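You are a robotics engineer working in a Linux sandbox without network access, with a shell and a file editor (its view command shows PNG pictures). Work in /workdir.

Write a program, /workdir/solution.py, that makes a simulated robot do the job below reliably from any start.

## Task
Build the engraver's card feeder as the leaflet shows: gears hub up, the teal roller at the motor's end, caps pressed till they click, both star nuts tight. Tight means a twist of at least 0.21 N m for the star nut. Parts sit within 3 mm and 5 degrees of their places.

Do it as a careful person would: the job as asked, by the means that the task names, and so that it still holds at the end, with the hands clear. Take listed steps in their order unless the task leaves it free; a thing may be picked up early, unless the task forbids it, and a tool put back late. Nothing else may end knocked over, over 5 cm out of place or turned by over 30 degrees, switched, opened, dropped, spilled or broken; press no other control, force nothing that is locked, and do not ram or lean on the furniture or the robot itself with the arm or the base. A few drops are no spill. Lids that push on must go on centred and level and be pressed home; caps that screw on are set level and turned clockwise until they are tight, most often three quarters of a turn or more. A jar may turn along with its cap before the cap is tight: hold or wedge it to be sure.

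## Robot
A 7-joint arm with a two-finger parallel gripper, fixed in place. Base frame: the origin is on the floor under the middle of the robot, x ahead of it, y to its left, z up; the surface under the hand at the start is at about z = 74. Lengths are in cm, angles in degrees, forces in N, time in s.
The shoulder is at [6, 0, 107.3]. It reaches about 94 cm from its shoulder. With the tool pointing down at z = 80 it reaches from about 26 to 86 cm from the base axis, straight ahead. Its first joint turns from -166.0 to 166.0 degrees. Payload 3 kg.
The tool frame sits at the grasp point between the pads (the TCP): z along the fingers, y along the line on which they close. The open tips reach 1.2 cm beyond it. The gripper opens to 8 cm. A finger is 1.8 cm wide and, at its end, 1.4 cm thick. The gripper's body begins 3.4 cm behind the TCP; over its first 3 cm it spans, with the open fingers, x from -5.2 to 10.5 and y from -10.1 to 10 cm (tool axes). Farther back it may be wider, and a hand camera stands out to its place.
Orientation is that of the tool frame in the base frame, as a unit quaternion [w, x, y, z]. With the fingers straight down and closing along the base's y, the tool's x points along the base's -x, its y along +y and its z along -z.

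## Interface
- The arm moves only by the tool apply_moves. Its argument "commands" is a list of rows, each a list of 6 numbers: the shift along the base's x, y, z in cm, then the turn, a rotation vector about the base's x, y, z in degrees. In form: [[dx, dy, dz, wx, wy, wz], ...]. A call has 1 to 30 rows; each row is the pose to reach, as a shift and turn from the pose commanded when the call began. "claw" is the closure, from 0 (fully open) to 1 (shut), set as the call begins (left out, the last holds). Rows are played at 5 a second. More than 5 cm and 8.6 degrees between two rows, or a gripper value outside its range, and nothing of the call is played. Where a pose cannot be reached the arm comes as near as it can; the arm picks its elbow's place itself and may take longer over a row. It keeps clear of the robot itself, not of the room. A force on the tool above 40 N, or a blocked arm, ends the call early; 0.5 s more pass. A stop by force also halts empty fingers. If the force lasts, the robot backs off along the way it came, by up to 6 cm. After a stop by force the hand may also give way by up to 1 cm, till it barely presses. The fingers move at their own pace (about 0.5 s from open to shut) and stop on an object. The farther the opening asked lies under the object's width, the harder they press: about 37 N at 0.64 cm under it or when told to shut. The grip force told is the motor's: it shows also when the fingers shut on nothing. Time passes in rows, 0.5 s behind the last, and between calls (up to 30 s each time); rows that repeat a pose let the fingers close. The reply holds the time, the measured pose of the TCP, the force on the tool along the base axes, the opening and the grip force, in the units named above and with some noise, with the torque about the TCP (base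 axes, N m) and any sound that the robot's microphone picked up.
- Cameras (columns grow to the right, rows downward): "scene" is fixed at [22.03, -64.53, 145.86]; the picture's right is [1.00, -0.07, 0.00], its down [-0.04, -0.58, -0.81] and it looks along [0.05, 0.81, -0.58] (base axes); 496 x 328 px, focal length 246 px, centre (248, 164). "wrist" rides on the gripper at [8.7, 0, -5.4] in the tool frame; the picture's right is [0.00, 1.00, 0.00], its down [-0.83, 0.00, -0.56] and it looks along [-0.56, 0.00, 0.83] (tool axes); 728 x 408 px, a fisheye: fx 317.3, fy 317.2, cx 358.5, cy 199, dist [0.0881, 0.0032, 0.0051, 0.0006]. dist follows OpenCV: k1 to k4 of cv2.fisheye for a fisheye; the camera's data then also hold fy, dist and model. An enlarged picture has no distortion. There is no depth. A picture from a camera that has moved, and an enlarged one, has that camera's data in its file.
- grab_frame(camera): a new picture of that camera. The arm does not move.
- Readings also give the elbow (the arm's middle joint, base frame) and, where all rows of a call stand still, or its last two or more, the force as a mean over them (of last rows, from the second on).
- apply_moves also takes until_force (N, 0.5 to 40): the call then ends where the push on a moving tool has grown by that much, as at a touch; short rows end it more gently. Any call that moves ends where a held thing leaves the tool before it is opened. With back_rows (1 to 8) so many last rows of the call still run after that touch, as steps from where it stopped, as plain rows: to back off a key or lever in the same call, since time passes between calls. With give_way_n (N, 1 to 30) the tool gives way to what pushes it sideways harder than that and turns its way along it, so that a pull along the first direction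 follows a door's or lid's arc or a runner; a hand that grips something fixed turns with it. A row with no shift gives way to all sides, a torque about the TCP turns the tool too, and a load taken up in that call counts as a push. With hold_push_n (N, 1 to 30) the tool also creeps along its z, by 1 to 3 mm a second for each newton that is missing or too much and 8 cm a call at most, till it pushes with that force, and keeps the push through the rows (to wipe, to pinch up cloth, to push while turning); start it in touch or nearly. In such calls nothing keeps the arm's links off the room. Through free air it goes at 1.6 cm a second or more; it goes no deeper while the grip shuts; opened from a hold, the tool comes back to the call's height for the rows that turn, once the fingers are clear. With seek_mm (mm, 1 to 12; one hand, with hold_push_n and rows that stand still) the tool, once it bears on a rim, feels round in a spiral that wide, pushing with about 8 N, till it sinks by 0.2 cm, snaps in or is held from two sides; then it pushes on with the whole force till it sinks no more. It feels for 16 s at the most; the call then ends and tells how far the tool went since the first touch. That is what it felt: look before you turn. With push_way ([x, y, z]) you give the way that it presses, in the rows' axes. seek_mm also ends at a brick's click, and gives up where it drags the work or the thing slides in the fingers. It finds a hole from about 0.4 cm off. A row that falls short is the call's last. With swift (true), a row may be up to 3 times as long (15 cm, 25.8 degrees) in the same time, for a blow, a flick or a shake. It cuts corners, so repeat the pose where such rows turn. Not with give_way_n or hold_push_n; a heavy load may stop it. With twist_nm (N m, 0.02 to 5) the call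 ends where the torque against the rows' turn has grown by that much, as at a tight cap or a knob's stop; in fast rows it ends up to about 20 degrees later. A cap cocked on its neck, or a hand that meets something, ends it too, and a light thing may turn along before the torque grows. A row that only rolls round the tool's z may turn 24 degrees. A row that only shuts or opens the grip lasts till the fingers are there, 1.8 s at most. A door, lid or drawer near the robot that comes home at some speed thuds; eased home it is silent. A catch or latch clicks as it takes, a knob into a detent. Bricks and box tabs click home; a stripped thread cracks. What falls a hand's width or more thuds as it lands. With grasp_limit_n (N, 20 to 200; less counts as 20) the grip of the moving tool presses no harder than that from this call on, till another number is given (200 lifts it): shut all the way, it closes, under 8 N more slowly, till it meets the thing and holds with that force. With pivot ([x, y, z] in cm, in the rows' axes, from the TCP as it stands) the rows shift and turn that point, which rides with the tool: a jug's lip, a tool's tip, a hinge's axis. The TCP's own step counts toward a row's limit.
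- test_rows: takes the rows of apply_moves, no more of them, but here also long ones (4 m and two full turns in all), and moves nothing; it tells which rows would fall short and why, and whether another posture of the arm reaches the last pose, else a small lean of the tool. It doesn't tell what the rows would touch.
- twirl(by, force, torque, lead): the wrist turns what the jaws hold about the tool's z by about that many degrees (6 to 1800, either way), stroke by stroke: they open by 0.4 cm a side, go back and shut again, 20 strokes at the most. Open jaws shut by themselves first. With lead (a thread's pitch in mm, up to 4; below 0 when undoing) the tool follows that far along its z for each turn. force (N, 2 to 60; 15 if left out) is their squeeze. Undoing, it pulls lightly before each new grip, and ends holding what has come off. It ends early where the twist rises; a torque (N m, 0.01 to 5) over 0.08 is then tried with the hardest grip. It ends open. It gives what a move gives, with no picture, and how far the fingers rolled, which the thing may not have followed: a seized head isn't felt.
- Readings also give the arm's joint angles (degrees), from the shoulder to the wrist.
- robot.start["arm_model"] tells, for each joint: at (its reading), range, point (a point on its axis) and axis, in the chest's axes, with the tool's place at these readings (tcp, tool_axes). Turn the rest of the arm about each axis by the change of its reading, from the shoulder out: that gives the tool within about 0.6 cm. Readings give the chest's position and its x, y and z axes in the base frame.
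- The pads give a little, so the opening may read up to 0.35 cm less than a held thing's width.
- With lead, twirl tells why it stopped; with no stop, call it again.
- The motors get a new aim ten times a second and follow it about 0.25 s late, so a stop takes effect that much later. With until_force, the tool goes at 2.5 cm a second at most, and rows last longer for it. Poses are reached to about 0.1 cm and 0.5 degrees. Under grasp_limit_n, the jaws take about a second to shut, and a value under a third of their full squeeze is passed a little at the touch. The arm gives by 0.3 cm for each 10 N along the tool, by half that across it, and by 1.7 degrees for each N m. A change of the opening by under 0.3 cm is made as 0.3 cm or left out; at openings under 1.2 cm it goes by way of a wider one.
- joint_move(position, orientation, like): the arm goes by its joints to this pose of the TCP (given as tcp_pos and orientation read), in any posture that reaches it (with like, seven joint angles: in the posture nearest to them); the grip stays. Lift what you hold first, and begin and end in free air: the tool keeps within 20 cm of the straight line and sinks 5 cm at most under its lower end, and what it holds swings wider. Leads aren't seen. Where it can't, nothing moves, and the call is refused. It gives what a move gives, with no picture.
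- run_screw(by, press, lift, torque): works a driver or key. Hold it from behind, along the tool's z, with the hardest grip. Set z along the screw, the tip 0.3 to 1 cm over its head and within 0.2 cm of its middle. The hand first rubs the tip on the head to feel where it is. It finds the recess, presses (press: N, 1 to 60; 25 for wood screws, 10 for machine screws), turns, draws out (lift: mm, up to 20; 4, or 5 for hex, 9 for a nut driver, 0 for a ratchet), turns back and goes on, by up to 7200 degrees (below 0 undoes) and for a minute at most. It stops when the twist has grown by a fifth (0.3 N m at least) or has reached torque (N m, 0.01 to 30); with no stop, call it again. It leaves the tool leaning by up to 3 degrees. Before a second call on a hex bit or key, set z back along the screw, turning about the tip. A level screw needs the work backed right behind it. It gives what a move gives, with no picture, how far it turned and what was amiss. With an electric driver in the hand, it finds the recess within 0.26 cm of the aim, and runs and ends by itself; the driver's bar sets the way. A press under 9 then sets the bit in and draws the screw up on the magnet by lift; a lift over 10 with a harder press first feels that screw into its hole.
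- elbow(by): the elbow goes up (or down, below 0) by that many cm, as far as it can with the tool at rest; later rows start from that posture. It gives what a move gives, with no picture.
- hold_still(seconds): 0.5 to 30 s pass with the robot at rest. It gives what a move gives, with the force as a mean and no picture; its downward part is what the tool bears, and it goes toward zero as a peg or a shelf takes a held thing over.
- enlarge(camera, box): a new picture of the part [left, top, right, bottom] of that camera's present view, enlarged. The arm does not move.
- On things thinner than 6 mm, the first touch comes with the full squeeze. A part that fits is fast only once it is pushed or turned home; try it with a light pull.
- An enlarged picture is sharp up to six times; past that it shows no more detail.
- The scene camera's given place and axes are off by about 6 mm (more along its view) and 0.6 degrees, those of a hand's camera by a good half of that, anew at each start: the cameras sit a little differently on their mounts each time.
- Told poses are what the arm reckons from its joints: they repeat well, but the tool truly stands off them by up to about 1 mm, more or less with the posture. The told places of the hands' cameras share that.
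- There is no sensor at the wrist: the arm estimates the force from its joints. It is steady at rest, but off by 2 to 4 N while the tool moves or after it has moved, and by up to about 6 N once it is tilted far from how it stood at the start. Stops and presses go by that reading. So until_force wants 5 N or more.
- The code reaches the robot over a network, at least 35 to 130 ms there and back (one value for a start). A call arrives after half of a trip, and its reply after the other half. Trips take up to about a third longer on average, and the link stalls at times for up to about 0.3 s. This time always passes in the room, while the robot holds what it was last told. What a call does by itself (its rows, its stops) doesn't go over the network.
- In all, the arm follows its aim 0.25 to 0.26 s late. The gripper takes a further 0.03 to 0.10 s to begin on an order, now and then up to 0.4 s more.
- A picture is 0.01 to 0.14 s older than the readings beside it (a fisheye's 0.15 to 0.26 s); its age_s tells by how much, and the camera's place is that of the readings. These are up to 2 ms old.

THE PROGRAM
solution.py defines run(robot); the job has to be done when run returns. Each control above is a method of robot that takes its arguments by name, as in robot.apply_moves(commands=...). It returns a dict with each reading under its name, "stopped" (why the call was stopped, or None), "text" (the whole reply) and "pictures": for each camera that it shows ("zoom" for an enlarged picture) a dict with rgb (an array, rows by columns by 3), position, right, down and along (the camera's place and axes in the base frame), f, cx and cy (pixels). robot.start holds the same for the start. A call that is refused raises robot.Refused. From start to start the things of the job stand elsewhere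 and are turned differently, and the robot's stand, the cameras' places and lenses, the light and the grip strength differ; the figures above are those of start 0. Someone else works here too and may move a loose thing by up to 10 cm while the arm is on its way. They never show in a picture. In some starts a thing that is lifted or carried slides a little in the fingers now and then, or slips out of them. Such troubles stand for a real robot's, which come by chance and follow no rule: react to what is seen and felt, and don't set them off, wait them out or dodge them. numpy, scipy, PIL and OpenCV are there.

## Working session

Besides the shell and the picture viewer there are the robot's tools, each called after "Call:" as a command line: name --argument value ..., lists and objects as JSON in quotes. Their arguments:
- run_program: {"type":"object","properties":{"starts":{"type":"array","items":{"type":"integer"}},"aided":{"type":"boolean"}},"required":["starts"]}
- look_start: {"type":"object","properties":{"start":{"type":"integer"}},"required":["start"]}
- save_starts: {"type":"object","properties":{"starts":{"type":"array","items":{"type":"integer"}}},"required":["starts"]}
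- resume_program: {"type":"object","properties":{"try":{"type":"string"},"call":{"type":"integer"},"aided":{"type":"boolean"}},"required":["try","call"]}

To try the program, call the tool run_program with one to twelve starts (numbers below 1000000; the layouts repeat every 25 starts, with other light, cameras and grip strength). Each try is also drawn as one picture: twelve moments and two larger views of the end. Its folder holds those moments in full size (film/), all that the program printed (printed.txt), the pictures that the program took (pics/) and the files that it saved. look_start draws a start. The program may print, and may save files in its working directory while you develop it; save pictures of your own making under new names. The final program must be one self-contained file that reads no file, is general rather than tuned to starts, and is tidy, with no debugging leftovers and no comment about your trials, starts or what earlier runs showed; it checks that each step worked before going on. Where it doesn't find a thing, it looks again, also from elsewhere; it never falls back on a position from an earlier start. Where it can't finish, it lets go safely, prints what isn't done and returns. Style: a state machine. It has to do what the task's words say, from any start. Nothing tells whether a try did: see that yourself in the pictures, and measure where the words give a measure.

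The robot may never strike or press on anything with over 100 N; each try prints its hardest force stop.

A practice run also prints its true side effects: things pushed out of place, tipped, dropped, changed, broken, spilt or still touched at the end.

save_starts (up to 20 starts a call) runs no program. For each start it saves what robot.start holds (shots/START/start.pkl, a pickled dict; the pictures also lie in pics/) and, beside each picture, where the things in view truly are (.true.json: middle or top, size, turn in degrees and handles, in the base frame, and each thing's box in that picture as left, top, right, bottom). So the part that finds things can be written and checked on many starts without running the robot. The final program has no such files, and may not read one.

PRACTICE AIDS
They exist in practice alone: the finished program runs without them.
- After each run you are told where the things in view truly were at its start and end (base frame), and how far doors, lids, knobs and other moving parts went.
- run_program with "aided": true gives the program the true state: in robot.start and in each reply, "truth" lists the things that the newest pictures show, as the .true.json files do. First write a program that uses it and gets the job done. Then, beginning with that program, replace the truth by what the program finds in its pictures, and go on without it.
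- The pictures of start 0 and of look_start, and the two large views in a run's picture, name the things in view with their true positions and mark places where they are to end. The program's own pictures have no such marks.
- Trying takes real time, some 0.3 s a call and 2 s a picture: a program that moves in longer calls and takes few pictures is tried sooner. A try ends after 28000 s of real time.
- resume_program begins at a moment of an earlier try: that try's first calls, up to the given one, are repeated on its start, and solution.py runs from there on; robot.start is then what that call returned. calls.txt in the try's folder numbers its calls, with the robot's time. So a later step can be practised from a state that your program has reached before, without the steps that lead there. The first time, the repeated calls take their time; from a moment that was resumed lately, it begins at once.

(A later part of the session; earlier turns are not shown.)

```bash
cd /workdir && cat src/d_main.py
```

```text
# ---------------------------------------------------------------- the job

CARRY_HEIGHT = 3.0       # of a carried part over the table
FREE_Z = 108.0           # from here up the hand is clear of everything
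SURVEY_Z = 118.0
SWEEPS = ((38, 0), (50, 12), (38, -12))     # radius of the hand's arc, and shift of its stops along it
CHASSIS_VIEWS = ((-60, 10), (0, 28), (70, 10), (150, 20))     # twist and pitch of the hand
NUT_LEAD = 1.25          # mm
PATIENCE = 20            # visits to one state for one part


class State(Enum):
    SURVEY = auto()      # find the chassis and the leaflet
    CALIBRATE = auto()   # find the camera's error on its mount, then the loose parts
    CHOOSE = auto()      # pick the part for the next step of the leaflet
    SEARCH = auto()      # look for a part that is not where it was
    LOCATE = auto()      # look at the part from close by
    DRAG = auto()        # draw a plate that has fallen beside something into the open
    GRASP = auto()
    CARRY = auto()
    SET_DOWN = auto()    # put the part back on the table, upright, to take it anew
    ALIGN = auto()       # measure the chassis and the held part from over the pin
    THREAD = auto()      # lower the part onto its pin
    SCREW = auto()       # run a star nut down its thread
    RELEASE = auto()
    CHECK = auto()       # see how the part sits
    PRESS = auto()       # click a cap home, or push down a part that sticks
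    TIGHTEN = auto()     # give a star nut its last twist
    FINISH = auto()


class Builder:
    def __init__(self, robot):
        self.arm, self.bench = Arm(robot), Bench()
        self.todo = leaflet_jobs()
        self.views = []                          # of the last sweep over the table
        self.leaflet_view = None
        self.part = None                         # the part in work, as it was last seen
        self.hold = self.target = None           # its pose in the hand, and where that is to take it
        self.last_place = None                   # where a missing part was last known to be
        self.yaw_before_twist = None
        self.visits = Counter()                  # to each state, since the last part was fitted
        self.searches = 0                        # for the part in work, with no clue to its place

    @property
    def job(self):
        return self.todo[0]

    def run(self):
        state = State.SURVEY
        while state is not State.FINISH:
            state = self.step(state)
        self.finish()

    def step(self, state):
        self.visits[state] += 1
        if self.visits[state] > PATIENCE:
            print(f"Giving up: the step '{state.name.lower()}' keeps failing.")
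            return State.FINISH
        try:
            return getattr(self, state.name.lower())()
        except self.arm.robot.Refused:
            return state

    # ---- moving and looking

    def travel(self, target, opening=None):
        """Takes the tool to the target, over whatever is in the way. Tells whether it got there."""
        arm = self.arm
        held = self.hold.solids(sway=10) if self.hold else []
        solids = fingers(round(max(opening or 0, arm.opening), 1)).solids + HAND_BODY + held
        options = {} if opening is None else {"claw": 1 - opening / FULL_OPENING}
        for retry in (False, True):
            self.straighten_elbow(30 if arm.tool[2, 3] > FREE_Z - 12 else 65)
            corners = self.bench.route(arm.aim, drawn_in(target), solids, low=self.hold is not None, level=retry)
            if arm.follow(in_steps(corners, 2.2 if self.hold else 4.5), **options):
                return True
            if self.hold and arm.empty():
                break
            self.rise_to(arm.tool[2, 3] + 2)
        return False

    def straighten_elbow(self, limit):
        if self.arm.elbow_swing() > limit:
            self.rise_to(FREE_Z)
            self.arm.straighten()

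    def rise_to(self, z):
        if z > self.arm.aim[2, 3]:
            self.arm.move(raised(self.arm.aim, z - self.arm.aim[2, 3]), 1.5 if self.hold else 3.0)

    def rise_over_chassis(self):
        self.rise_to(TABLE_Z + POST_TOP + 1.7 + TIP)

    def sweep(self, number):
        """Takes a wide picture of the table and one of its far side from each of six places."""
        radius, offset = SWEEPS[number % len(SWEEPS)]
        azimuths = np.arange(-45, 106, 30) + offset
        if azimuth_of(place_of(self.arm.tool)) > azimuths.mean():
            azimuths = azimuths[::-1]
        self.rise_to(FREE_Z)
        self.views = []
        for azimuth in azimuths:
            self.travel(hand(polar(radius, azimuth, SURVEY_Z), azimuth), FULL_OPENING)
            self.views.append(self.arm.look([polar(r, azimuth, TABLE_Z) for r in (radius - 6, 93)]))
            self.views.append(self.arm.look([polar(r, azimuth + aside, TABLE_Z) for r in (48, 92) for aside in (-16, 16)]))

    def take_stock(self, views, middle, half, sought=None):
        """Puts what these views show in place of what was thought to lie there, and gives what they show.

        The sought kind of part is found even if it has tipped over, or has fallen onto the chassis or the deck.
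        """
        bench = self.bench
        found = []
        for view in views:
            view.screens += bench.fixtures() + bench.on_chassis()
            area = (middle, half) if len(views) == 1 else view.area()
            found += find_small_parts(view, bench.table, *area, lambda shape, at: shape is sought and bench.open_table(at))
        wanted = [job.shape for job in self.todo]
        plates = [find_plate(views, bench.table, shape, middle, half + 10, shape is sought) for shape in PLATES if shape in wanted]
        found = distinct(thing for thing in found if not thing.tipped() or bench.open_table(thing.middle()))
        found += [thing for thing in plates if thing]

        def outdated(thing):
            if thing.shape in PLATES:
                return any(other.shape is thing.shape for other in found)
            in_area = np.abs(thing.pose[:2, 3] - middle[:2]).max() < half - 3
            in_view = in_area and any(view.sees(thing.skin()).mean() > 0.9 for view in views)
            return in_view or any(apart(thing.pose, other.pose) < 1.5 for other in found)

        kept = [thing for thing in bench.loose if not outdated(thing)]
        if sought in SMALL_PARTS and sum(thing.shape is sought and thing.score > 0.75 for thing in kept + found) < wanted.count(sought):
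            fallen = []
            for base in [bench.chassis] + [thing for thing in kept + found + bench.on_chassis() if thing.shape is DECK]:
                fallen += find_on_top(best_view(views, base), bench.table, middle, half, sought, base)
            found += distinct(fallen)[:1]
        bench.loose = [thing for thing in kept if not outdated(thing)] + found
        return found

    def still_holding(self):
        if not self.arm.empty():
            return True
        self.hold, self.last_place = None, place_of(self.arm.tool)
        return False

    def measure_hold(self):
        """Updates how the part sits between the jaws. Tells whether it was seen well."""
        arm, hold = self.arm, self.hold
        view = arm.look(Thing(hold.shape, arm.tool @ hold.local).skin())
        fit = fit_held(view, hold.shape, arm.tool @ hold.local)
        seen = fit.score > (0.83 - 0.03 * self.visits[State.GRASP] if hold.shape in PLATES else 0.55)
        if seen:
            hold.local = inverse(arm.tool) @ fit.pose
        return seen

    def measure_chassis(self, screens=()):
        """Updates the chassis' pose from where the hand is. Tells whether it was seen well."""
        bench = self.bench
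        view = self.arm.look(bench.chassis.skin(), bench.on_chassis() + list(screens))
        level = upright((*bench.chassis.pose[:2, 3], TABLE_Z), yaw_of(bench.chassis.pose))
        spread = (1, 1, 0.05, 0.1, 0.1, 3)
        fit = view.fit(CHASSIS, level, spread, 0.15)
        if fit.score < 0.6:
            fit = fit_flat(view, CHASSIS, level, spread)
        if fit.score >= 0.6:
            bench.chassis.pose = fit.pose
        return fit.score >= 0.6

    def find_chassis_again(self):
        bench, arm = self.bench, self.arm
        middle = place_of(bench.chassis.pose)
        self.travel(arm.aimed(middle, 36, azimuth_of(middle), 15))
        view = arm.look(middle + ring(24, 0)[0], [bench.leaflet])
        found = find_chassis([view])
        if found:
            bench.chassis = found[0]

    # ---- finding the way about

    def survey(self):
        bench, attempt = self.bench, self.visits[State.SURVEY]
        self.sweep(attempt - 1)
        found = find_chassis(self.views[::2])
        if found is None:
            return State.SURVEY
        bench.chassis, bench.table = found
        spot = spot_leaflet(self.views[::2], bench.table, place_of(bench.chassis.pose))
        azimuth = azimuth_of(place_of(spot.pose))
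        self.travel(hand(polar(42, azimuth, SURVEY_Z), azimuth, -15))
        self.leaflet_view = self.arm.look(mapped(spot.pose, [(x, y, 0) for x in (-4, 30) for y in (-26, 26)]), [bench.chassis])
        bench.leaflet = fit_leaflet(self.leaflet_view, spot.pose)
        return State.CALIBRATE if bench.leaflet.score > 0.7 - 0.1 * attempt else State.SURVEY

    def calibrate(self):
        bench, arm = self.bench, self.arm
        views, fits = [], []
        for twist, pitch in CHASSIS_VIEWS:
            middle = mapped(bench.chassis.pose, (0, 0, 2.5))
            self.travel(arm.aimed(middle, 30, azimuth_of(middle) + twist, pitch))
            view = arm.look(bench.chassis.skin())
            fit = fit_flat(view, CHASSIS, bench.chassis.pose, (1, 1, 0.5, 0.5, 0.5, 5))
            if fit.score > 0.7:
                views.append(view)
                fits.append(fit)
        if len(fits) < 3:
            return State.SURVEY
        arm.mount_error, bench.chassis.pose = solve_mount_error(views, fits)
        for view in self.views + [self.leaflet_view]:
            view.pose = view.told @ arm.mount_error
        bench.leaflet = fit_leaflet(self.leaflet_view, bench.leaflet.pose)
        self.take_stock(self.views, *WORK_AREA)
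        bench.outline, bench.bare = map_table(self.views, bench.table)
        plates = [thing for shape in PLATES for thing in bench.loose if thing.shape is shape]
        if len(plates) == 2:
            side = np.sign(mapped(inverse(plates[0].pose), place_of(plates[1].pose))[1])
            bench.rest = Thing(REST, upright((*plates[0].pose[:2, 3], TABLE_Z), yaw_of(plates[0].pose) + 90 - 90 * side))
        return State.CHOOSE

    # ---- fetching a part

    def choose(self):
        if not self.todo:
            return State.FINISH
        bench = self.bench

        def rank(thing):
            sought_in_vain = sum(apart(thing.pose, blank) < 1.5 for blank in bench.blanks)
            out_of_the_way = thing.skin()[:, 2].min() < TABLE_Z + 0.7
            doubt = max(0.0, 0.85 - thing.score) + 0.05 * thing.tipped()
            return sought_in_vain, out_of_the_way, doubt, apart(thing.pose, bench.chassis.pose)

        parts = sorted((thing for thing in bench.loose if thing.shape is self.job.shape), key=rank)
        self.part = next((thing for thing in parts if bench.grasps(thing) or bench.drag_way(thing)), None)
        return State.LOCATE if self.part else State.SEARCH

    def search(self):
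        """Looks where the part was lost, and then by turns at the chassis and over the whole table."""
        if self.last_place is not None:
            self.look_around(self.last_place, 22)
            self.last_place = None
            return State.CHOOSE
        self.searches += 1
        if self.searches > 4 * len(SWEEPS):
            print(f"Giving up: no {self.job.shape.name} is to be found where the hand can take it.")
            return State.FINISH
        if self.searches % 2:
            self.look_around(place_of(self.bench.chassis.pose), 15, *CHASSIS_VIEWS[self.searches // 2 % len(CHASSIS_VIEWS)])
        else:
            self.sweep(self.searches // 2)
            self.take_stock(self.views, *WORK_AREA, self.job.shape)
        return State.CHOOSE

    def look_around(self, place, half, twist=0, pitch=10):
        middle = np.r_[place[:2], TABLE_Z]
        self.rise_over_chassis()
        self.travel(self.arm.aimed(middle, 34, azimuth_of(middle) + twist, pitch), FULL_OPENING)
        self.take_stock([self.arm.look(middle + ring(half, 0)[0])], middle, half, self.job.shape)

    def locate(self):
        bench, shape, middle = self.bench, self.job.shape, self.part.middle()
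        grasp = bench.best_grasp(self.job, self.part)
        if grasp is None:
            return State.DRAG if shape in PLATES else State.CHOOSE
        height, half = (17, 13) if shape in PLATES else (8, 6)
        self.travel(raised(grasp, height), FULL_OPENING)
        found = self.take_stock([self.arm.look(middle + ring(half, 0)[0])], middle, half + 3, shape)
        bench.loose = [thing for thing in bench.loose if thing is not self.part]
        found = [thing for thing in found if thing.shape is shape]
        if not found:
            bench.blanks.append(self.part.pose)
            bench.misses.append(grasp)
            if self.part.tipped() or self.part.score < 0.8:
                return State.CHOOSE
            self.last_place = middle
            return State.SEARCH
        self.part = min(found, key=lambda thing: apart(thing.pose, self.part.pose) + 40 * max(0.0, 0.85 - thing.score))
        return State.GRASP if np.linalg.norm(self.part.middle() - middle) < 3 else State.LOCATE

    def drag(self):
        arm, way = self.arm, self.bench.drag_way(self.part)
        if way is None:
            return State.CHOOSE
        if self.travel(raised(way[0], CARRY_HEIGHT), DRAG_OPENING) and arm.move(raised(way[0], 0.8), 0.8, until_force=12):
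            arm.move(raised(way[0], -0.3), 0.15, until_force=6)
            level = [raised(p, arm.aim[2, 3] - p[2, 3]) for p in way]
            arm.follow(in_steps(level, 0.6), hold_push_n=10, push_way=[0, 0, -1])
        self.last_place = place_of(way[-1])
        return State.SEARCH

    def grasp(self):
        bench, arm = self.bench, self.arm
        grasp = bench.best_grasp(self.job, self.part)
        if grasp is None:
            return State.CHOOSE
        planned = hold_in(grasp, self.part)
        if self.travel(raised(grasp, CARRY_HEIGHT), planned.gap()) and arm.move(grasp, 0.8, until_force=12):
            arm.jaws(0)
            self.hold = hold_in(arm.tool, self.part)
            # The jaws do not feel it if a long part has been moved along its length.
            if planned.fits(arm.opening) and (self.part.shape not in PLATES or self.measure_hold()):
                bench.loose.remove(self.part)
                self.rise_to(arm.aim[2, 3] + CARRY_HEIGHT)
                return State.CARRY
            self.hold = None
            arm.jaws(planned.gap())
        bench.misses.append(grasp)
        self.rise_to(grasp[2, 3] + CARRY_HEIGHT)
        return State.LOCATE

    def hover(self):
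        """The tool pose that holds the part over its pin and over all the others."""
        z = self.bench.chassis.pose[2, 3] + max(self.job.pin_top + 1.8, POST_TOP + 0.8)
        return self.hold.tool_for(raised(self.target, z - self.target[2, 3]))

    def carry(self):
        if not self.still_holding():
            return State.SEARCH
        self.target = self.bench.placing(self.job, self.hold)
        if self.target is None:
            return State.SET_DOWN
        tool = self.hover()
        if self.job.shape in PLATES:
            tool = raised(tool @ pose((0, 7, 0)), 3)
        self.travel(tool)
        return State.ALIGN if self.still_holding() else State.SEARCH

    def set_down(self):
        bench, arm, hold = self.bench, self.arm, self.hold
        tool = bench.parking(hold, place_of(arm.tool))
        if tool is None:
            return State.FINISH
        arrived = self.travel(raised(tool, CARRY_HEIGHT))
        if not self.still_holding():
            return State.SEARCH
        if not arrived:
            return State.SET_DOWN
        arm.move(tool, 0.4, until_force=6)
        arm.jaws(hold.gap())
        middle = Thing(hold.shape, arm.tool @ hold.local).middle()
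        self.hold, self.last_place = None, middle
        self.rise_to(arm.aim[2, 3] + CARRY_HEIGHT + 1)
        return State.SEARCH

    # ---- fitting it

    def align(self):
        bench, arm, job = self.bench, self.arm, self.job
        chassis_seen = self.measure_chassis([Thing(job.shape, arm.tool @ self.hold.local)])
        hold_seen = self.measure_hold()
        if not self.still_holding():
            return State.CHECK
        if not hold_seen:
            return State.CARRY if self.visits[State.ALIGN] % 2 else State.SET_DOWN
        if not chassis_seen:
            self.find_chassis_again()
            return State.CARRY
        self.target = bench.placing(job, self.hold, heading_of(arm.tool))
        if self.target is None:
            return State.SET_DOWN
        turned = np.linalg.norm(step_to(arm.tool, self.hover())[3:]) > 20
        return State.CARRY if turned and self.visits[State.ALIGN] < 4 else State.THREAD

    def thread(self):
        arm, job = self.arm, self.job
        end = self.hold.tool_for(self.target)
        at_tip = raised(end, self.bench.chassis.pose[2, 3] + job.pin_top - self.target[2, 3])
        entered = False
        if self.travel(self.hover()) and arm.move(raised(at_tip, 0.4), 1.5, until_force=12):
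            entered = arm.lower(raised(at_tip, -0.45), 0.15)
        if not self.still_holding():
            return State.CHECK
        if not entered:
            self.rise_to(self.hover()[2, 3])
            return State.CARRY
        if job.shape in (CAP, STAR_NUT):
            arm.move(raised(end, 0.1), 0.15, until_force=8)
        else:
            arm.lower(raised(end, 0.1), 0.4)
        self.part = Thing(job.shape, arm.tool @ self.hold.local)
        return State.SCREW if job.shape is STAR_NUT and abs(self.hold.local[0, 3]) < 0.15 else State.RELEASE

    def screw(self):
        bench, arm = self.bench, self.arm
        if self.hold is None:
            gap = STAR_NUT.width + APPROACH_GAP
            grasp = bench.over(mapped(self.part.pose, (0, 0, STAR_NUT.grip_z)), gap, heading_of(arm.tool))
            self.travel(raised(grasp, 2), gap)
            arm.move(grasp, 0.4, until_force=10)
        self.hold = self.yaw_before_twist = None
        turns = max(0.0, self.part.pose[2, 3] - bench.seat(self.job)[2, 3]) * 10 / NUT_LEAD + 1
        arm.screw_down(360 * turns, NUT_LEAD)
        self.rise_over_chassis()
        arm.unwind()
        return State.CHECK

    def release(self):
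        self.arm.jaws(self.job.shape.width + RELEASE_GAP)
        self.hold = None
        self.rise_over_chassis()
        return State.CHECK

    def look_at_seat(self):
        """The part as it sits on its pin, or None if it is not seen there from any of three sides."""
        bench, arm, job = self.bench, self.arm, self.job
        for attempt in range(3):
            if attempt:
                point = np.r_[bench.seat(job)[:2, 3], TABLE_Z + POST_TOP + 4]
                self.travel(bench.over(point, FULL_OPENING, heading_of(arm.tool) + 100), FULL_OPENING)
                self.measure_chassis()
            seat = bench.seat(job)
            view = arm.look(np.r_[Thing(job.shape, seat).skin(), mapped(seat, ring(3, 1)[0])], bench.on_chassis() + [bench.chassis])
            fit = fit_on_pin(view, job.shape, seat, job.pin_top - job.z)
            if fit.score > 0.55:
                return fit
        return None

    def check(self):
        bench, arm, job = self.bench, self.arm, self.job
        arm.jaws(FULL_OPENING)
        self.part = self.look_at_seat()
        if self.part is None:
            self.last_place = place_of(bench.seat(job))
            return State.SEARCH
        proud = self.part.pose[2, 3] - bench.seat(job)[2, 3] > 0.22 + 0.05 * min(self.visits[State.PRESS] + self.visits[State.SCREW], 4)
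        if job.shape is STAR_NUT:
            if self.yaw_before_twist is None:
                return State.SCREW if proud else State.TIGHTEN
            followed = wrapped(self.yaw_before_twist - yaw_of(self.part.pose) - 20, 60) + 20
            if followed > 5:
                return State.SCREW if followed > 32 else State.TIGHTEN
        elif proud or job.shape is CAP and "snap" not in arm.sounds and self.visits[State.PRESS] < 3:
            return State.PRESS
        bench.fitted.append(self.todo.pop(0))
        bench.misses, bench.blanks = [], []
        self.visits, self.searches, self.yaw_before_twist = Counter(), 0, None
        arm.sounds.clear()
        return State.CHOOSE

    def touch_top(self, opening, offset=0.0):
        """Brings the finger tips down on the part in work."""
        arm = self.arm
        tool = self.bench.over(mapped(self.part.pose, (offset, 0, self.part.shape.height)), opening, heading_of(arm.tool))
        arm.jaws(opening)
        self.travel(raised(tool, 1.5))
        arm.move(raised(tool, 0.3), 0.6, until_force=8)
        return tool

    def press(self):
        shape = self.job.shape
        if shape is CAP:
            tool = self.touch_top(0.0)
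            self.arm.move(raised(tool, -1.8), 0.1, until_force=28 if self.visits[State.PRESS] == 1 else 33)
        else:
            tool = self.touch_top(0.0, 2.8 * (-1) ** self.visits[State.PRESS]) if shape in PLATES else self.touch_top(1.1)
            self.arm.lower(raised(tool, self.bench.seat(self.job)[2, 3] - self.part.pose[2, 3]), 0.2)
        self.rise_over_chassis()
        return State.CHECK

    def tighten(self):
        """Turns the tips on the nut's top under 30 N. They slide at about 0.3 N m, more than a weak grip holds."""
        arm = self.arm
        self.straighten_elbow(10)
        tool = self.touch_top(1.6)
        arm.move(raised(tool, -0.8), 0.15, until_force=8)
        arm.follow([arm.aim] * 8, hold_push_n=30)
        arm.follow(in_steps([arm.aim, arm.aim @ pose(turn=(0, 0, 40))], 1, 2.0), hold_push_n=30)
        if arm.reply["contact_force"][2] > 22:
            self.yaw_before_twist = yaw_of(self.part.pose)
        arm.move(raised(arm.aim, 2.5), 0.8)
        self.rise_over_chassis()
        return State.CHECK

    def finish(self):
        if self.hold and self.still_holding():
            self.set_down()
        if self.hold:
            self.arm.jaws(FULL_OPENING)
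        self.rise_to(TABLE_Z + 20)
        print("Not done: " + ", ".join(map(str, self.todo)) + "." if self.todo else "The card feeder is built.")


def run(robot):
    Builder(robot).run()
```

```bash
cd /workdir && cat src/c_arm.py
```

```text
# ---------------------------------------------------------------- the hand and the room it needs

SHOULDER = np.array([6.0, 0.0, 107.3])
UPPER_ARM, FOREARM, FOREARM_CRANK = 32.66, 39.28, 12.1
WRIST_BACK, WRIST_ASIDE = 21.04, 8.8     # from the TCP
TIP = 1.2                        # finger tips beyond the TCP
PAD = 0.45                       # from the tips to where the pads bear on a part
FULL_OPENING = 8.0
APPROACH_GAP = 1.4               # by which the jaws are wider than a part that they come down round
RELEASE_GAP = 0.6                # by which the jaws open to let go among the pins
DRAG_OPENING = 3.0
TWISTS = (-125.0, 215.0)         # that the last joint allows
JIGGLE = [side * way for way in ring(0.2, 0, count=8)[0][:4] for side in (1, 1, 0, -1, -1)] + [np.zeros(3)]


def hand(place, heading, pitch=0.0, roll=0.0):
    """A tool pose with the fingers down. At heading 0 the camera is on the -x side; a positive pitch lifts it."""
    return upright(place, heading) @ pose(turn=(roll, 0, 0)) @ pose(turn=(0, 180 + pitch, 0))


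def heading_of(tool):
    return np.degrees(np.arctan2(-tool[0, 1], tool[1, 1]))


def azimuth_of(place):
    return np.degrees(np.arctan2(place[1] - SHOULDER[1], place[0] - SHOULDER[0]))


def radius_of(place):
    return np.linalg.norm(place[:2] - SHOULDER[:2])


def polar(radius, azimuth, z):
    return np.r_[SHOULDER[:2] + radius * np.array([np.cos(np.radians(azimuth)), np.sin(np.radians(azimuth))]), z]


def twist_of(tool):
    """How far the hand is turned about its axis from where the camera is on the shoulder's side."""
    x, y, _ = (SHOULDER - place_of(tool)) @ tool[:3, :3]
    return wrapped(np.degrees(np.arctan2(y, x)) - np.mean(TWISTS)) + np.mean(TWISTS)


def wrist_of(tool):
    """How far the wrist would be from the shoulder, and how far it would be bent."""
    x, y, z = (SHOULDER - place_of(tool)) @ tool[:3, :3]
    across, along = np.hypot(x, y) - WRIST_ASIDE, z + WRIST_BACK
    distance = np.hypot(across, along)
    to_elbow = np.arccos(min(1.0, (FOREARM ** 2 + distance ** 2 - UPPER_ARM ** 2) / (2 * FOREARM * distance)))
    return distance, np.degrees(np.arctan2(across, -along) - to_elbow) - FOREARM_CRANK


def overstretch(tool):
    return max(0.0, wrist_of(tool)[0] - (UPPER_ARM + FOREARM - 1.05))


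def reachable(tool):
    wrist_free = wrist_of(tool)[1] > -24 and TWISTS[0] <= twist_of(tool) <= TWISTS[1]
    return wrist_free and not overstretch(tool) and radius_of(place_of(tool)) > 27


def drawn_in(tool):
    """The pose, moved toward the robot if it is too far out."""
    return shifted(tool, 1.05 * overstretch(tool) * unit((SHOULDER - place_of(tool)) * (1, 1, 0)))


@lru_cache(maxsize=None)
def fingers(opening):
    inner = opening / 2
    layers = ((0.93, 1.4, -0.9, TIP), (1.0, 2.0, -1.7, -0.9), (1.07, 2.65, -3.4, -1.7))
    boxes = [Box((-half, low, top), (half, low + thick, bottom))
             for half, thick, top, bottom in layers for low in (inner, -inner - thick)]
    return Shape("fingers", "dark", 0, opening, boxes, [])


HAND_BODY = [Box((-2.2, -10.2, -6), (2.2, 10.2, -3.4)), Box((-3.2, -10.2, -13), (3.2, 10.2, -6)),
             Box((-5.2, -1.7, -13), (-2, 1.7, -4.3)), Box((2, -1.2, -13), (7.2, 1.2, -7.0)),
             Box((7.2, -2.2, -13), (11.2, 2.2, -4.8)), Box((-6, -6, -26), (6, 6, -13))]


def lift_needed(tool, solids, points, beside, below=0.2):
    """How far the tool must rise for boxes that ride with it to clear the points by these margins."""
    local, margin = mapped(inverse(tool), points), np.array([beside, beside, below])
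    lift = 0.0
    for box in solids:
        high_enough = local[points[:, 2] > lowest(tool, [box]) - beside - below]
        enter, leave = slab_span(high_enough, -tool[2, :3], box.low - margin, box.high + margin)
        enter, leave = enter.max(1), leave.min(1)
        lift = leave[enter < leave].max(initial=lift)
    return lift


def lowest(tool, solids):
    """The height of the lowest corner of boxes that ride with the tool."""
    up = tool[2, :3]
    return tool[2, 3] + min(np.minimum(up * box.low, up * box.high).sum() for box in solids)


def step_to(start, end):
    """The shift and the turn from one pose to another, as a row."""
    return np.r_[place_of(end) - place_of(start), turn_of(end @ inverse(start))]


def alike(first, second):
    step = step_to(first, second)
    return np.linalg.norm(step[:3]) < 1 and np.linalg.norm(step[3:]) < 25


def stepped(start, step):
    return pose(place_of(start) + step[:3], step[3:]) @ shifted(start, -place_of(start))


def between(start, end):
    """Poses on the way from start to end, which leads round the robot and within the wrist's range."""
    ends = np.array([(radius_of(place_of(p)), azimuth_of(place_of(p)), p[2, 3], twist_of(p)) for p in (start, end)])
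    step = step_to(start, end)
    length = np.linalg.norm(step[:3]) / 1.5 + max(np.ptp(ends[:, 3]), np.linalg.norm(step[3:])) / 7
    for share in np.linspace(0, 1, int(length) + 2):
        radius, azimuth, z, twist = ends[0] + share * (ends[1] - ends[0])
        along = unit((1 - share) * start[:3, 2] + share * end[:3, 2])
        lean = np.degrees(np.arccos(np.clip(-along[2], -1, 1))) * unit(np.cross(along, (0, 0, 1)))
        tool = pose(polar(radius, azimuth, z), lean) @ hand((0, 0, 0), 0)
        yield tool @ pose(turn=(0, 0, twist_of(tool) - twist))


def in_steps(corners, step, turn_step=7.5):
    """Poses along the corners, without the first, evenly spaced by at most the two steps."""
    legs = [step_to(a, b) for a, b in zip(corners, corners[1:])]
    marks = np.cumsum([0] + [max(np.linalg.norm(leg[:3]) / step, np.linalg.norm(leg[3:]) / turn_step, 1e-6) for leg in legs])
    spots = np.interp(np.linspace(0, marks[-1], int(np.ceil(marks[-1])) + 1)[1:-1], marks, np.arange(len(marks)))
    return [stepped(corners[int(spot)], spot % 1 * legs[int(spot)]) for spot in spots] + [corners[-1]]


class Arm:
    """The robot's controls, in terms of tool poses."""

    def __init__(self, robot):
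        self.robot = robot
        self.sounds = []
        self.note(robot.start)
        self.aim = self.tool                    # the commanded pose, from which rows are counted
        self.lens = robot.start["pictures"]["wrist"]
        self.mount = inverse(self.tool) @ camera_pose(self.lens)
        self.mount_error = np.eye(4)

    def note(self, reply):
        if reply.get("heard"):
            self.sounds.append(reply["heard"])
        w, x, y, z = reply["orientation"]
        self.tool = pose(reply["tcp_pos"], Rotation.from_quat([x, y, z, w]).as_rotvec(degrees=True))
        self.opening = reply["width"]
        self.reply = reply
        self.steady = False

    def follow(self, path, **options):
        """Plays the poses as rows. Tells whether the tool got to the last one."""
        for first in range(0, len(path), 22):
            chunk = path[first:first + 22]
            self.note(self.robot.apply_moves(commands=[step_to(self.aim, p).tolist() for p in chunk], **options))
            left = step_to(self.tool, chunk[-1])
            if self.reply["stopped"] or np.linalg.norm(left[:3]) > 1.5 or np.linalg.norm(left[3:]) > 3:
                self.aim = self.tool
                return False
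            under_load = np.linalg.norm(self.reply["contact_force"]) > 5
            trust = 0.0 if under_load else 0.4 if np.linalg.norm(left[:3]) < 0.35 else 1.0
            self.aim = stepped(chunk[-1], -trust * left)
        return True

    def move(self, target, step=3.0, **options):
        return self.follow(in_steps([self.aim, target], step), **options)

    def lower(self, target, step):
        """Goes gently down to the target, and jiggles where something catches. Tells whether it got there."""
        for attempt in range(3):
            if attempt:
                level = raised(target, self.tool[2, 3] - target[2, 3] - 0.2)
                self.follow([shifted(level, offset) for offset in JIGGLE], until_force=18)
            if self.move(target, step, until_force=8) or self.tool[2, 3] - target[2, 3] < 0.2:
                return True
        return False

    def jaws(self, opening, **options):
        self.follow([self.aim], claw=float(np.clip(1 - opening / FULL_OPENING, 0, 1)), **options)

    def empty(self):
        """Whether the jaws have shut on nothing."""
        return self.opening < 0.4

    def screw_down(self, angle, lead):
        """Turns what is between the jaws by this angle or till the twist rises, and leaves them open."""
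        while angle > 30:
            self.note(self.robot.twirl(by=float(min(angle, 1080)), force=20, torque=0.2, lead=lead))
            self.aim = self.tool
            angle = 0 if self.reply["stopped"] else angle - max(self.reply.get("fingers rolled", 0), 90)

    def unwind(self):
        """Turns the last joint away from its limits."""
        angle = self.reply["joint angles"][-1]
        self.move(self.aim @ pose(turn=(0, 0, np.clip(angle, -150, 60) - angle)))

    def elbow_swing(self):
        return abs(self.reply["joint angles"][2])

    def straighten(self):
        """Brings the elbow back over the line from the shoulder to the hand. The hand needs free air around it."""
        _, lean, _, bend, *_ = self.reply["joint angles"]
        like = [azimuth_of(place_of(self.tool)), lean, 0, bend, 0, 180 - lean - bend, -twist_of(self.tool)]
        self.note(self.robot.joint_move(position=self.reply["tcp_pos"], orientation=self.reply["orientation"],
                                        like=[float(angle) for angle in like]))
        self.aim = self.tool

    def aimed(self, point, distance, heading, pitch=0.0):
        """The tool pose that puts the point in the middle of the camera's view, at this distance."""
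        tool = hand((0, 0, 0), heading, pitch)
        return shifted(tool, point - mapped(tool @ self.mount, (0, 0, distance)))

    def look(self, points, screens=()):
        """An enlarged picture that just takes in the points."""
        if not self.steady:
            self.note(self.robot.hold_still(seconds=0.5))
            self.steady = True
        local = mapped(inverse(self.tool @ self.mount), points)
        flat = np.clip(local[:, :2] / np.maximum(local[:, 2:], 1.0), (-0.8, -0.75), (0.8, 0.75))
        middle, half = (flat.min(0) + flat.max(0)) / 2, max(0.55 * np.ptp(flat, axis=0).max(), 0.17)
        lens = self.lens
        matrix = np.array([[lens["f"], 0, lens["cx"]], [0, lens["fy"], lens["cy"]], [0, 0, 1]], float)
        ends = cv2.fisheye.distortPoints(np.array([[middle - (half, 0), middle + (half, 0)]]), matrix, np.array(lens["dist"], float))[0]
        row = np.clip(ends[:, 1].mean(), 10, lens["rgb"].shape[0] - 11)
        reply = self.robot.enlarge(camera="wrist", box=[int(ends[0, 0]), int(row - 8), int(ends[1, 0]), int(row + 8)])
        own = Thing(fingers(round(self.opening, 1)), self.tool)
        return View(reply["pictures"]["zoom"], self.mount_error, [own, *screens])


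# ---------------------------------------------------------------- what is on the bench, and ways past it

@dataclass(eq=False)
class Hold:
    """A part between the jaws, and its pose in the tool's frame."""
    shape: Shape
    local: np.ndarray

    def solids(self, sway=0.0):
        """A box round the part, with room for it to swing between the pads by this angle."""
        pads = pose((0, 0, TIP - PAD))
        corners = np.concatenate([mapped(pads @ pose(turn=(0, swing, 0)) @ inverse(pads) @ self.local, self.shape.skin)
                                  for swing in (-sway, sway)])
        return [Box(tuple(corners.min(0)), tuple(corners.max(0)))]

    def tool_for(self, at):
        return at @ inverse(self.local)

    def askew(self):
        """Whether the jaws are on the part's ends or corners, so that no pitch of the hand stands it up."""
        return abs(self.local[1, 2]) > 0.36

    def width(self):
        along = min(1.0, abs(self.local[1, 2])) * self.askew()
        return along * self.shape.height + np.sqrt(1 - along ** 2) * self.shape.width

    def gap(self):
        return round(self.width() + APPROACH_GAP, 1)

    def fits(self, opening):
        """Whether jaws that stop at this opening can have the part between them."""
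        least = min(self.shape.width, 0.7 * self.shape.height) if self.askew() else self.width()
        return least - 0.4 < opening < self.width() + (0.6 if self.askew() else 0.25)

    def firm(self):
        """Whether the pads reach far enough round a part that lies on its side not to shoot it away."""
        body, along = self.shape.solids[0], abs(self.local[1, 2])
        x, _, z = mapped(self.local, (0, 0, (body.bottom + body.top) / 2))
        half_contact = (body.top - body.bottom) / 2 if along < 0.2 else body.radius if along > 0.93 else 0.3
        return np.hypot(max(0.0, abs(x) - 0.55), max(0.0, z - 0.95)) <= half_contact - 0.25

    def swing(self):
        """The pitch of the hand at which the part is upright, if there is one."""
        swing = 0.0 if self.askew() else np.degrees(np.arctan2(self.local[0, 2], -self.local[2, 2]))
        return wrapped(swing - 15, 180 if self.shape.reversible else 360) + 15

    def square(self):
        """Whether the part sits straight enough to be fitted without a new grip."""
        return -30 < self.swing() < 40 and lean_of(self.local) > 135 and abs(self.local[1, 2]) < 0.1


def hold_in(tool, thing):
    """How the thing sits once the jaws have closed on it and drawn it to their middle."""
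    local = inverse(tool) @ thing.pose
    spin = np.degrees(np.arctan2(-local[1, 0], local[1, 1]))
    local = local @ upright((0, 0, 0), wrapped(spin, 180) if thing.shape in PLATES else spin)
    local[1, 3] = -local[1, 2] * thing.shape.height / 2
    return Hold(thing.shape, local)


def grasp_poses(thing, pitch, roll):
    """Tool poses with this lean that put the pads on the thing, and how far off its middle they are."""
    shape, body = thing.shape, thing.shape.solids[0]
    first_turn, offsets, on_pad = (0, 0, yaw_of(thing.pose)), (0.0, 0.45, -0.45), 0.0
    if shape in PLATES:
        first_turn, spacing, offsets = turn_of(thing.pose), 180, (2.8, -2.8, 7.9, -7.9)
    elif thing.on_its_side():
        first_turn = (0, 0, np.degrees(np.arctan2(thing.pose[1, 2], thing.pose[0, 2])))
        spacing, offsets = 22.5, (0.0, 0.4, -0.4, 0.8, -0.8, 1.2, -1.2)
    else:
        spacing = 60 if shape is STAR_NUT and not pitch else 10
        on_pad = 0.0 if thing.tipped() else -0.6 * np.sin(np.radians(pitch))
    middle = mapped(thing.pose, (0, 0, (body.bottom + body.top) / 2 if thing.tipped() else shape.grip_z + PAD))
    top = mapped(thing.pose, body.skin())[:, 2].max()
    floor = TABLE_Z if shape in PLATES else max(TABLE_Z, thing.skin()[:, 2].min() + 0.1)
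    tips = [(on_pad, side * shape.width / 2, TIP) for side in (-1, 1)]
    for turn, offset in product(np.arange(0, 360, spacing), offsets):
        tool = pose(middle, first_turn) @ upright((0, 0, 0), turn) @ hand((offset, 0, 0), 0, pitch, roll)
        tool = tool @ pose((-on_pad, 0, PAD - TIP))
        tool = raised(tool, max(0.0, floor + 0.2 - lowest(tool, fingers(shape.width + APPROACH_GAP).solids[:2])))
        if reachable(tool) and lowest(tool, HAND_BODY) > TABLE_Z + 0.6 and mapped(tool, tips)[:, 2].max() < top - 0.3:
            yield tool, offset


def awkwardness(tool):
    """Grows as the last joint nears its limits."""
    return ((twist_of(tool) - 40) / 200) ** 2 + max(0.0, abs(twist_of(tool) - 45) - 135) / 20


class Bench:
    def __init__(self):
        self.chassis = self.leaflet = self.rest = None
        self.table = None        # its colour in this light
        self.loose = []          # things that lie on the table
        self.fitted = []         # jobs whose parts sit on the chassis
        self.outline = None      # of the table's top
        self.bare = []           # places where a part can be set down
        self.misses = []         # tool poses in which a grasp has failed
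        self.blanks = []         # poses in which a part was sought in vain

    def seat(self, job):
        return self.chassis.pose @ pose((job.x, job.y, job.z))

    def on_chassis(self):
        return [Thing(job.shape, self.seat(job)) for job in self.fitted]

    def fixtures(self):
        return [thing for thing in (self.chassis, self.leaflet) if thing]

    def over_table(self, point):
        return cv2.pointPolygonTest(self.outline, (float(point[0]), float(point[1])), True) > 2.5

    def open_table(self, point):
        """Whether the point is well within the table's edge, and off the chassis, the leaflet and the rest."""
        x, y, _ = mapped(inverse(self.rest.pose), point) if self.rest else (np.inf,) * 3
        taken = abs(x) < 11 and -4.5 < y < 11 or any(len(nearby(thing.skin(), pose(point), 0.5)) for thing in self.fixtures())
        return not taken and self.over_table(point)

    def obstacles(self, but=None):
        things = self.fixtures() + ([self.rest] if self.rest else []) + self.on_chassis() + self.loose
        return np.concatenate([np.zeros((0, 3))] + [thing.skin() for thing in things if thing is not but])

    def route(self, start, end, solids, low, level):
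        """Corners of a way from start to end that passes over whatever stands between.

        Between very different leans, or if so told, the hand is levelled, which keeps the wrist from flipping.
        """
        points = self.obstacles()
        level = level or start[:3, 2] @ end[:3, 2] < np.cos(np.radians(35))
        stops = [start] + [hand(place_of(p), heading_of(p)) for p in (start, end) if level] + [end]
        way = [p for first, second in zip(stops, stops[1:]) for p in between(first, second)]
        if low:
            way = [raised(p, min(start[2, 3], end[2, 3]) - p[2, 3]) for p in way]
        way[1:-1] = map(drawn_in, way[1:-1])
        lifts = np.array([max(lift_needed(p, solids, nearby(points, p), 1.2, 0.55), TABLE_Z + 1 - lowest(p, solids)) for p in way])
        lifts[[0, -1]] = np.maximum(lifts[[0, -1]], (start[2, 3] - way[0][2, 3], end[2, 3] - way[-1][2, 3]))
        steps = np.abs(np.arange(len(way))[:, None] - np.arange(len(way)))
        lifts = (lifts - 1.5 * np.maximum(steps - 1, 0)).max(1)
        return [start] + [raised(p, lift) for p, lift in zip(way, lifts)] + [end]

    def grasps(self, thing, shift=(0, 0, 0)):
        """Tool poses in which the jaws can take the thing where it lies, or would after a shift, the best first.

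        A tipped part is best taken with the hand pitched so that it can then be turned upright.
        One that has rolled against something is taken askew, to be moved into the open.
        """
        tipped = thing.tipped()
        points = nearby(self.obstacles(thing), shifted(thing.pose, shift), 28)
        thing = Thing(thing.shape, shifted(thing.pose, shift))
        pitches = (-28, -21, -14, -7, 0, 14, 28, 45) if tipped else (0, -7, 7, -14, 14, -21, 21, -28, 28, 36, 42, 48, 54)
        options = []
        for roll, pitch in product((0, 10, -10, 20, -20), pitches):
            for tool, offset in grasp_poses(thing, pitch, roll):
                hold = hold_in(tool, thing)
                solids = fingers(hold.gap()).solids + HAND_BODY
                if thing.on_its_side() and not hold.firm() or lift_needed(tool, solids, points, 0.05):
                    continue
                room = next((m for m in (1.2, 0.8, 0.5, 0.25) if not lift_needed(tool, solids, points, m)), 0)
                cost = abs(hold.swing() - 15 * tipped) / (3 if tipped else 7)
                if hold.askew():
                    cost = 27 - 5 * abs(hold.local[1, 2]) + abs(pitch) / 7
                cost += abs(offset) / 3 if thing.shape in PLATES else (4 if tipped else 12) * offset ** 2
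                cost += abs(roll) / 2 + 4 * sum(alike(tool, miss) for miss in self.misses)
                options.append((cost + awkwardness(tool) - 2 * room, tool))
            if len(options) > (12 if tipped or thing.shape in PLATES else 36) * (1 + len(self.misses)):
                break
        return [tool for _, tool in sorted(options, key=lambda option: option[0])]

    def best_grasp(self, job, thing):
        """If possible one from which the part can go straight onto its pin. None if it cannot be taken."""
        grasps = self.grasps(thing)
        direct = (tool for tool in grasps[:8] if self.placing(job, hold_in(tool, thing)) is not None)
        return next(direct, grasps[0] if grasps else None)

    def drag_way(self, thing):
        """Tool poses along which the finger tips can draw a plate to where there is room to grip it, or None."""
        if thing.shape not in PLATES:
            return None
        points = nearby(self.obstacles(thing), thing.pose, 36)
        solids = fingers(DRAG_OPENING).solids + HAND_BODY
        yaw = yaw_of(thing.pose)
        for length, turn in product((4, 8, 12), range(0, 360, 30)):
            shifts = np.outer(np.arange(length + 1), upright((0, 0, 0), yaw + turn)[:3, 0])
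            blocked = any(lift_needed(shifted(thing.pose, shift), thing.shape.solids, points, -0.1, -0.25) for shift in shifts[1:])
            if blocked or not all(map(self.over_table, thing.skin() + shifts[-1])) or not self.grasps(thing, 0.7 * shifts[-1]):
                continue
            for pitch, offset, side in product((0, 15, -15, 30), (0, 2.8, -2.8), (90, -90)):
                tool = hand(mapped(thing.pose, (offset, 0, thing.shape.height)), yaw + side, pitch) @ pose((0, 0, -TIP))
                way = [shifted(tool, shift) for shift in shifts]
                if all(reachable(p) and not lift_needed(p, solids, points, 0.25) for p in way):
                    return way
        return None

    def placing(self, job, hold, heading=None):
        """The best pose for the held part on its pin, as near to its seat as the hand allows, or None.

        If the hand's heading is given, a pose that keeps it is preferred.
        """
        if not hold.square() or job.shape is STAR_NUT and abs(hold.swing()) > 2.5:
            return None
        seat = self.seat(job)
        points = nearby(self.obstacles(), seat)
        solids = fingers(round(job.shape.width + RELEASE_GAP, 1)).solids + HAND_BODY
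        highest = 0.0 if job.shape in (CAP, STAR_NUT) else job.pin_top - job.z - 0.45
        if job.shape in PLATES:
            highest = min(highest, BACK_TOP - job.z - 0.8)
        options = []
        for turn in range(0, 360, job.shape.period if job.shape in PLATES else 5):
            at = seat @ upright((0, 0, 0), turn)
            tool = hold.tool_for(at)
            if reachable(tool) and reachable(raised(tool, 8)):
                cost = awkwardness(tool) + 0.3 * (heading is not None and abs(wrapped(heading_of(tool) - heading)) > 12)
                for room in (0.6, 0.4, 0.25, 0.12):
                    lift = lift_needed(tool, solids, points, room)
                    options += [(cost + 0.3 * lift + 0.25 / room, raised(at, lift))] if lift <= highest else []
        return min(options, key=lambda option: option[0])[1] if options else None

    def over(self, point, opening, heading):
        """An upright tool pose with the finger tips at the point, with room around it and near this heading."""
        points = nearby(self.obstacles(), pose(point))
        solids = fingers(opening).solids + HAND_BODY

        def cost(tool):
            turn = abs(wrapped(heading_of(tool) - heading))
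            return 20 * lift_needed(tool, solids, points, 0.5, 0.0) + 3 * awkwardness(tool) + turn / 200

        return min((hand(point + (0, 0, TIP), heading + turn) for turn in range(0, 360, 10)), key=cost)

    def parking(self, hold, near):
        """A tool pose that sets the held part down on bare table, or None.

        The part is stood upright if the hand can be pitched so far, and else laid on its side.
        The hand leans away from the robot for this, which keeps the forearm high over the table.
        """
        solids = fingers(hold.gap()).solids + HAND_BODY

        def fall(pitch):
            tool = hand((0, 0, 0), 0, pitch)
            return max(0.0, mapped(tool @ hold.local, hold.shape.skin)[:, 2].min() - lowest(tool, solids) + 0.15)

        def cost(pitch):
            tilt = abs(hold.swing() - pitch)
            return min(tilt / 25, 1.5 + abs(tilt - 90) / 10) + 2 * fall(pitch)

        pitch = min(range(-30, 62), key=cost)
        points = self.obstacles()
        for room, spot in product((6.0, 2.0), sorted(self.bare, key=lambda spot: np.linalg.norm(spot - near))):
            for twist in (0, 20, -20, 40, -40):
                tool = hand((0, 0, 0), azimuth_of(spot) + twist, pitch)
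                part = Thing(hold.shape, tool @ hold.local)
                tool = shifted(tool, spot - (*part.middle()[:2], part.skin()[:, 2].min() - fall(pitch) - 0.05))
                around = nearby(points, tool, 35)
                crowded = lift_needed(tool, hold.solids(), around, room, room) or lift_needed(tool, solids, around, 2.0, 2.0)
                if reachable(tool) and not crowded and all(map(self.over_table, mapped(tool @ hold.local, hold.shape.skin))):
                    return tool
        return None


def nearby(points, at, reach=22.0):
    return points[np.linalg.norm(points[:, :2] - at[:2, 3], axis=1) < reach]
```

```bash
cd /workdir && cat tmp/dev.py tmp/sum.sh; df -h . | tail -1; free -m
```

```text
# ================= dev
import pickle as _pk, time as _time
_print=print
def print(*a,**k):
    with open('log.txt','a') as f: _print(*a,file=f,**k)
_N=[0]; _G=[0]; _LAST=[None]; _B=[None]; _VERB=True
def _f(p): return f"[{p[0,3]:.2f} {p[1,3]:.2f} {p[2,3]:.2f}] yaw {yaw_of(p):.1f} lean {lean_of(p):.1f}"
_look=Arm.look
def look(self,points,screens=()):
    v=_look(self,points,screens); _N[0]+=1; v.n=_N[0]; return v
Arm.look=look
def _overlay(view,things,name):
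    im=view.rgb[:,:,::-1].copy()
    for t in things:
        pts,tan=view.edges(t.shape,t.pose)
        if len(pts)==0: continue
        px,nm=view.normals(t.pose,pts,tan); off,w=view.find_edges(px,nm,3)
        for p,o,ww in zip(px,off,w): cv2.circle(im,(int(p[0]*16),int(p[1]*16)),20,(0,255,0) if ww>.5 and abs(o)<1.2 else (255,0,255),-1,cv2.LINE_AA,4)
    cv2.putText(im,f"{view.n} {name} "+" ".join(f"{t.score:.2f}" for t in things),(5,22),0,.7,(0,255,255),2)
    cv2.imwrite(f"ov_{view.n:03d}_{name}.jpg",im,[1,85])
_depth=[0]
def _wrap(fn,name):
    def w(*a,**k):
        _depth[0]+=1
        try: r=fn(*a,**k)
        finally: _depth[0]-=1
        if _depth[0]==0:
            view=a[0][0] if isinstance(a[0],list) else a[0]
            ts=r if isinstance(r,list) else [r] if r else []
            if (not isinstance(a[0],list) or len(a[0])==1) and (ts or name not in('plate','top')): _overlay(view,ts,name)
            if name=='small' and len(ts)>4 and not any(t.tipped() for t in ts): pass
            elif name=='small': print(f"   v{view.n} small",", ".join(f"{t.shape.name[:7]} {t.score:.2f}"+(f" TIPPED {lean_of(t.pose):.0f}" if t.tipped() else "") for t in ts))
            else:
                for t in ts:
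                    b=_B[0]; rel=''
                    if name=='held': rel=' local '+str(np.round(place_of(inverse(b.arm.tool)@t.pose),3))+' exp '+str(np.round(place_of(inverse(b.arm.tool)@a[2]),3))
                    elif name in('fit','pin'): rel=' moved '+str(np.round(place_of(inverse(a[2])@t.pose),3))+str(np.round(turn_of(inverse(a[2])@t.pose),2))
                    print(f"   v{view.n} {name} {t.shape.name} {t.score:.2f} {_f(t.pose)}{rel}")
        return r
    return w
View.fit=_wrap(View.fit,'fit'); fit_flat=_wrap(fit_flat,'flat'); fit_held=_wrap(fit_held,'held'); find_small_parts=_wrap(find_small_parts,'small'); find_plate=_wrap(find_plate,'plate'); fit_on_pin=_wrap(fit_on_pin,'pin'); fit_leaflet=_wrap(fit_leaflet,'leaflet'); find_on_top=_wrap(find_on_top,'top')
class _Spy:
    def __init__(s,r): s.r=r; s.start=r.start; s.Refused=r.Refused; s.n=0
    def __getattr__(s,name):
        def call(**k):
            r=getattr(s.r,name)(**k); s.n+=1; _G[0]=max(_G[0],r.get('grip_force',0))
            if name not in('enlarge','hold_still','grab_frame','test_rows'):
                known=('t','tcp_pos','orientation','contact_force','wrist_torque','width','grip_force','joint angles','elbow','chest position','chest axes','pictures','text','truth','stopped','arm_model')
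                ex={a:b for a,b in r.items() if a not in known and 'joints allow' not in a and not a.startswith('stopped') and a not in('mean force','stops so far')}
                o={a:(round(b,2) if isinstance(b,float) else b) for a,b in k.items() if a!='commands'}
                if _VERB or ex or r['stopped']:
                    q=r['joint angles']
                    print(f"  c{s.n} t{r['t']:.0f} {name[:5]} {len(k.get('commands',[]))} {o} -> {r['tcp_pos']} F{r['contact_force']} w{r['width']} g{r['grip_force']} q3 {q[2]:.0f} q7 {q[6]:.0f}",(r['stopped'] or '')[:70],ex or '')
            return r
        return call
def _snap(b,state,n):
    sh=lambda t:None if t is None else (t.shape.name,t.pose,t.score)
    d=dict(state=state.name,call=n,mount=b.arm.mount,err=b.arm.mount_error,lens={k:v for k,v in b.arm.lens.items() if k!='rgb'},chassis=sh(b.bench.chassis),leaflet=sh(b.bench.leaflet),rest=sh(b.bench.rest),loose=[sh(t) for t in b.bench.loose],done=len(b.bench.fitted),n=_N[0],
           table=b.bench.table,outline=b.bench.outline,bare=b.bench.bare,part=sh(b.part),hold=b.hold and b.hold.local,target=b.target,last=b.last_place,aim=b.arm.aim,sounds=list(b.arm.sounds),ybt=b.yaw_before_twist)
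    with open('snaps.pkl','ab') as f: _pk.dump(d,f)
_HOOK=lambda b:None; _EACH=lambda b,state:state; _RESUME=None; _STOP=99
def run(robot):
    spy=_Spy(robot); state=State.SURVEY; t0=_time.time()
    if _RESUME:
        d=_pk.loads(bytes.fromhex(_RESUME)); S={s.name:s for s in (*SMALL_PARTS,*PLATES,CHASSIS,REST,LEAFLET)}
        un=lambda t:None if t is None else Thing(S[t[0]],t[1],t[2])
        spy.start=dict(robot.start,pictures={'wrist':dict(d['lens'],rgb=np.zeros((408,728,3)))}); spy.n=d['call']; _N[0]=d['n']
    b=Builder(spy); _B[0]=b
    if _RESUME:
        b.arm.mount=d['mount']; b.arm.mount_error=d['err']; b.bench.chassis=un(d['chassis']); b.bench.leaflet=un(d['leaflet']); b.bench.rest=un(d['rest']); b.bench.loose=[un(t) for t in d['loose']]
        b.bench.fitted=b.todo[:d['done']]; b.todo=b.todo[d['done']:]; state=State[d['state']]
        b.bench.table=d['table']; b.bench.outline=d.get('outline',np.float32([[-99,-99],[99,-99],[99,99],[-99,99]])); b.bench.bare=d['bare']; b.part=un(d['part']); b.target=d['target']; b.last_place=d['last']; b.arm.aim=d['aim']; b.arm.sounds=d['sounds']; b.yaw_before_twist=d['ybt']
        b.hold=None if d['hold'] is None else Hold(b.job.shape,d['hold'])
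        b.part=next((t for t in b.bench.loose if b.part and np.allclose(t.pose,b.part.pose)),b.part)
        state=_HOOK(b) or state
    trail=[]
    while state is not State.FINISH:
        state=_EACH(b,state)
        if state is State.FINISH: break
        _snap(b,state,spy.n)
        if state is State.CHOOSE and len(b.bench.fitted)>=_STOP: break
        print(f"{state.name} {b.job if b.todo and state is State.CHOOSE else ''} c{spy.n}")
        prev=state; done=len(b.bench.fitted); trail.append(state.name[:3] if state.name not in('SEARCH','SET_DOWN') else f"{state.name}@{spy.n}")
        try: state=b.step(state)
        except Exception:
            import traceback; print(traceback.format_exc()); print('## CRASH',' '.join(trail)); return
        if len(b.bench.fitted)>done:
            t=' '.join(trail); trail=[]
            for nominal in ('SUR CAL ','CHO LOC GRA CAR ALI THR REL CHE PRE CHE','CHO LOC GRA CAR ALI THR REL CHE','CHO LOC GRA CAR ALI THR SCR CHE TIG CHE TIG CHE'):
                if t.startswith(nominal) and (nominal[0]=='S' or t==nominal and ('PRE' not in t or b.bench.fitted[-1].shape is CAP)): t=t[len(nominal):]
            if t: print('##',done+1,b.bench.fitted[-1].shape.name,f'c{spy.n}:',t)
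        if prev is State.CALIBRATE and state is State.CHOOSE:
            print('mount',np.round(place_of(b.arm.mount_error),3),np.round(turn_of(b.arm.mount_error),3),'chassis',_f(b.bench.chassis.pose),'leaflet',b.bench.leaflet and (_f(b.bench.leaflet.pose),b.bench.leaflet.score),'bare',len(b.bench.bare))
            print('loose',len(b.bench.loose),[(t.shape.name,np.round(place_of(t.pose),1).tolist()) for t in b.bench.loose])
            have,want=Counter(t.shape.name for t in b.bench.loose),Counter(j.shape.name for j in b.todo)
            if have!=want or b.bench.leaflet.score<.9 or _STOP==0: print('## survey missing',dict(want-have),'extra',dict(have-want),'leaflet',round(b.bench.leaflet.score,2),'low',[(t.shape.name,round(t.score,2)) for t in b.bench.loose if t.score<.85])
    if _STOP==99: b.finish()
    print('## END done',len(b.bench.fitted),'calls',spy.n,'real',round(_time.time()-t0),'grip',_G[0],' '.join(trail))
#!/bin/bash
for d in $(ls -dv /workdir/runs/$1_start*); do echo "== $(basename $d) $(grep -o "hardest press[^}]*" $d/log.txt | tail -1)"; grep -h '^##\|^Giving' $d/log.txt | grep -v "^## tippedX\|missing {} extra {}" | sed -E 's/(CHO SEARCH@[0-9]+ ){3,}/CHO SEARCH... /g; s/CHO LOC GRA CAR ALI THR REL CHE/fit/; s/CHO LOC GRA CAR/take/g; s/(SET_DOWN@[0-9]+) SEARCH@[0-9]+/\1/g' | cut -c4-330; done
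/dev/vda        252G  6.6G   75G   9% /
               total        used        free      shared  buff/cache   available
Mem:            3984         350        3604          13         272        3634
Swap:              0           0           0
```

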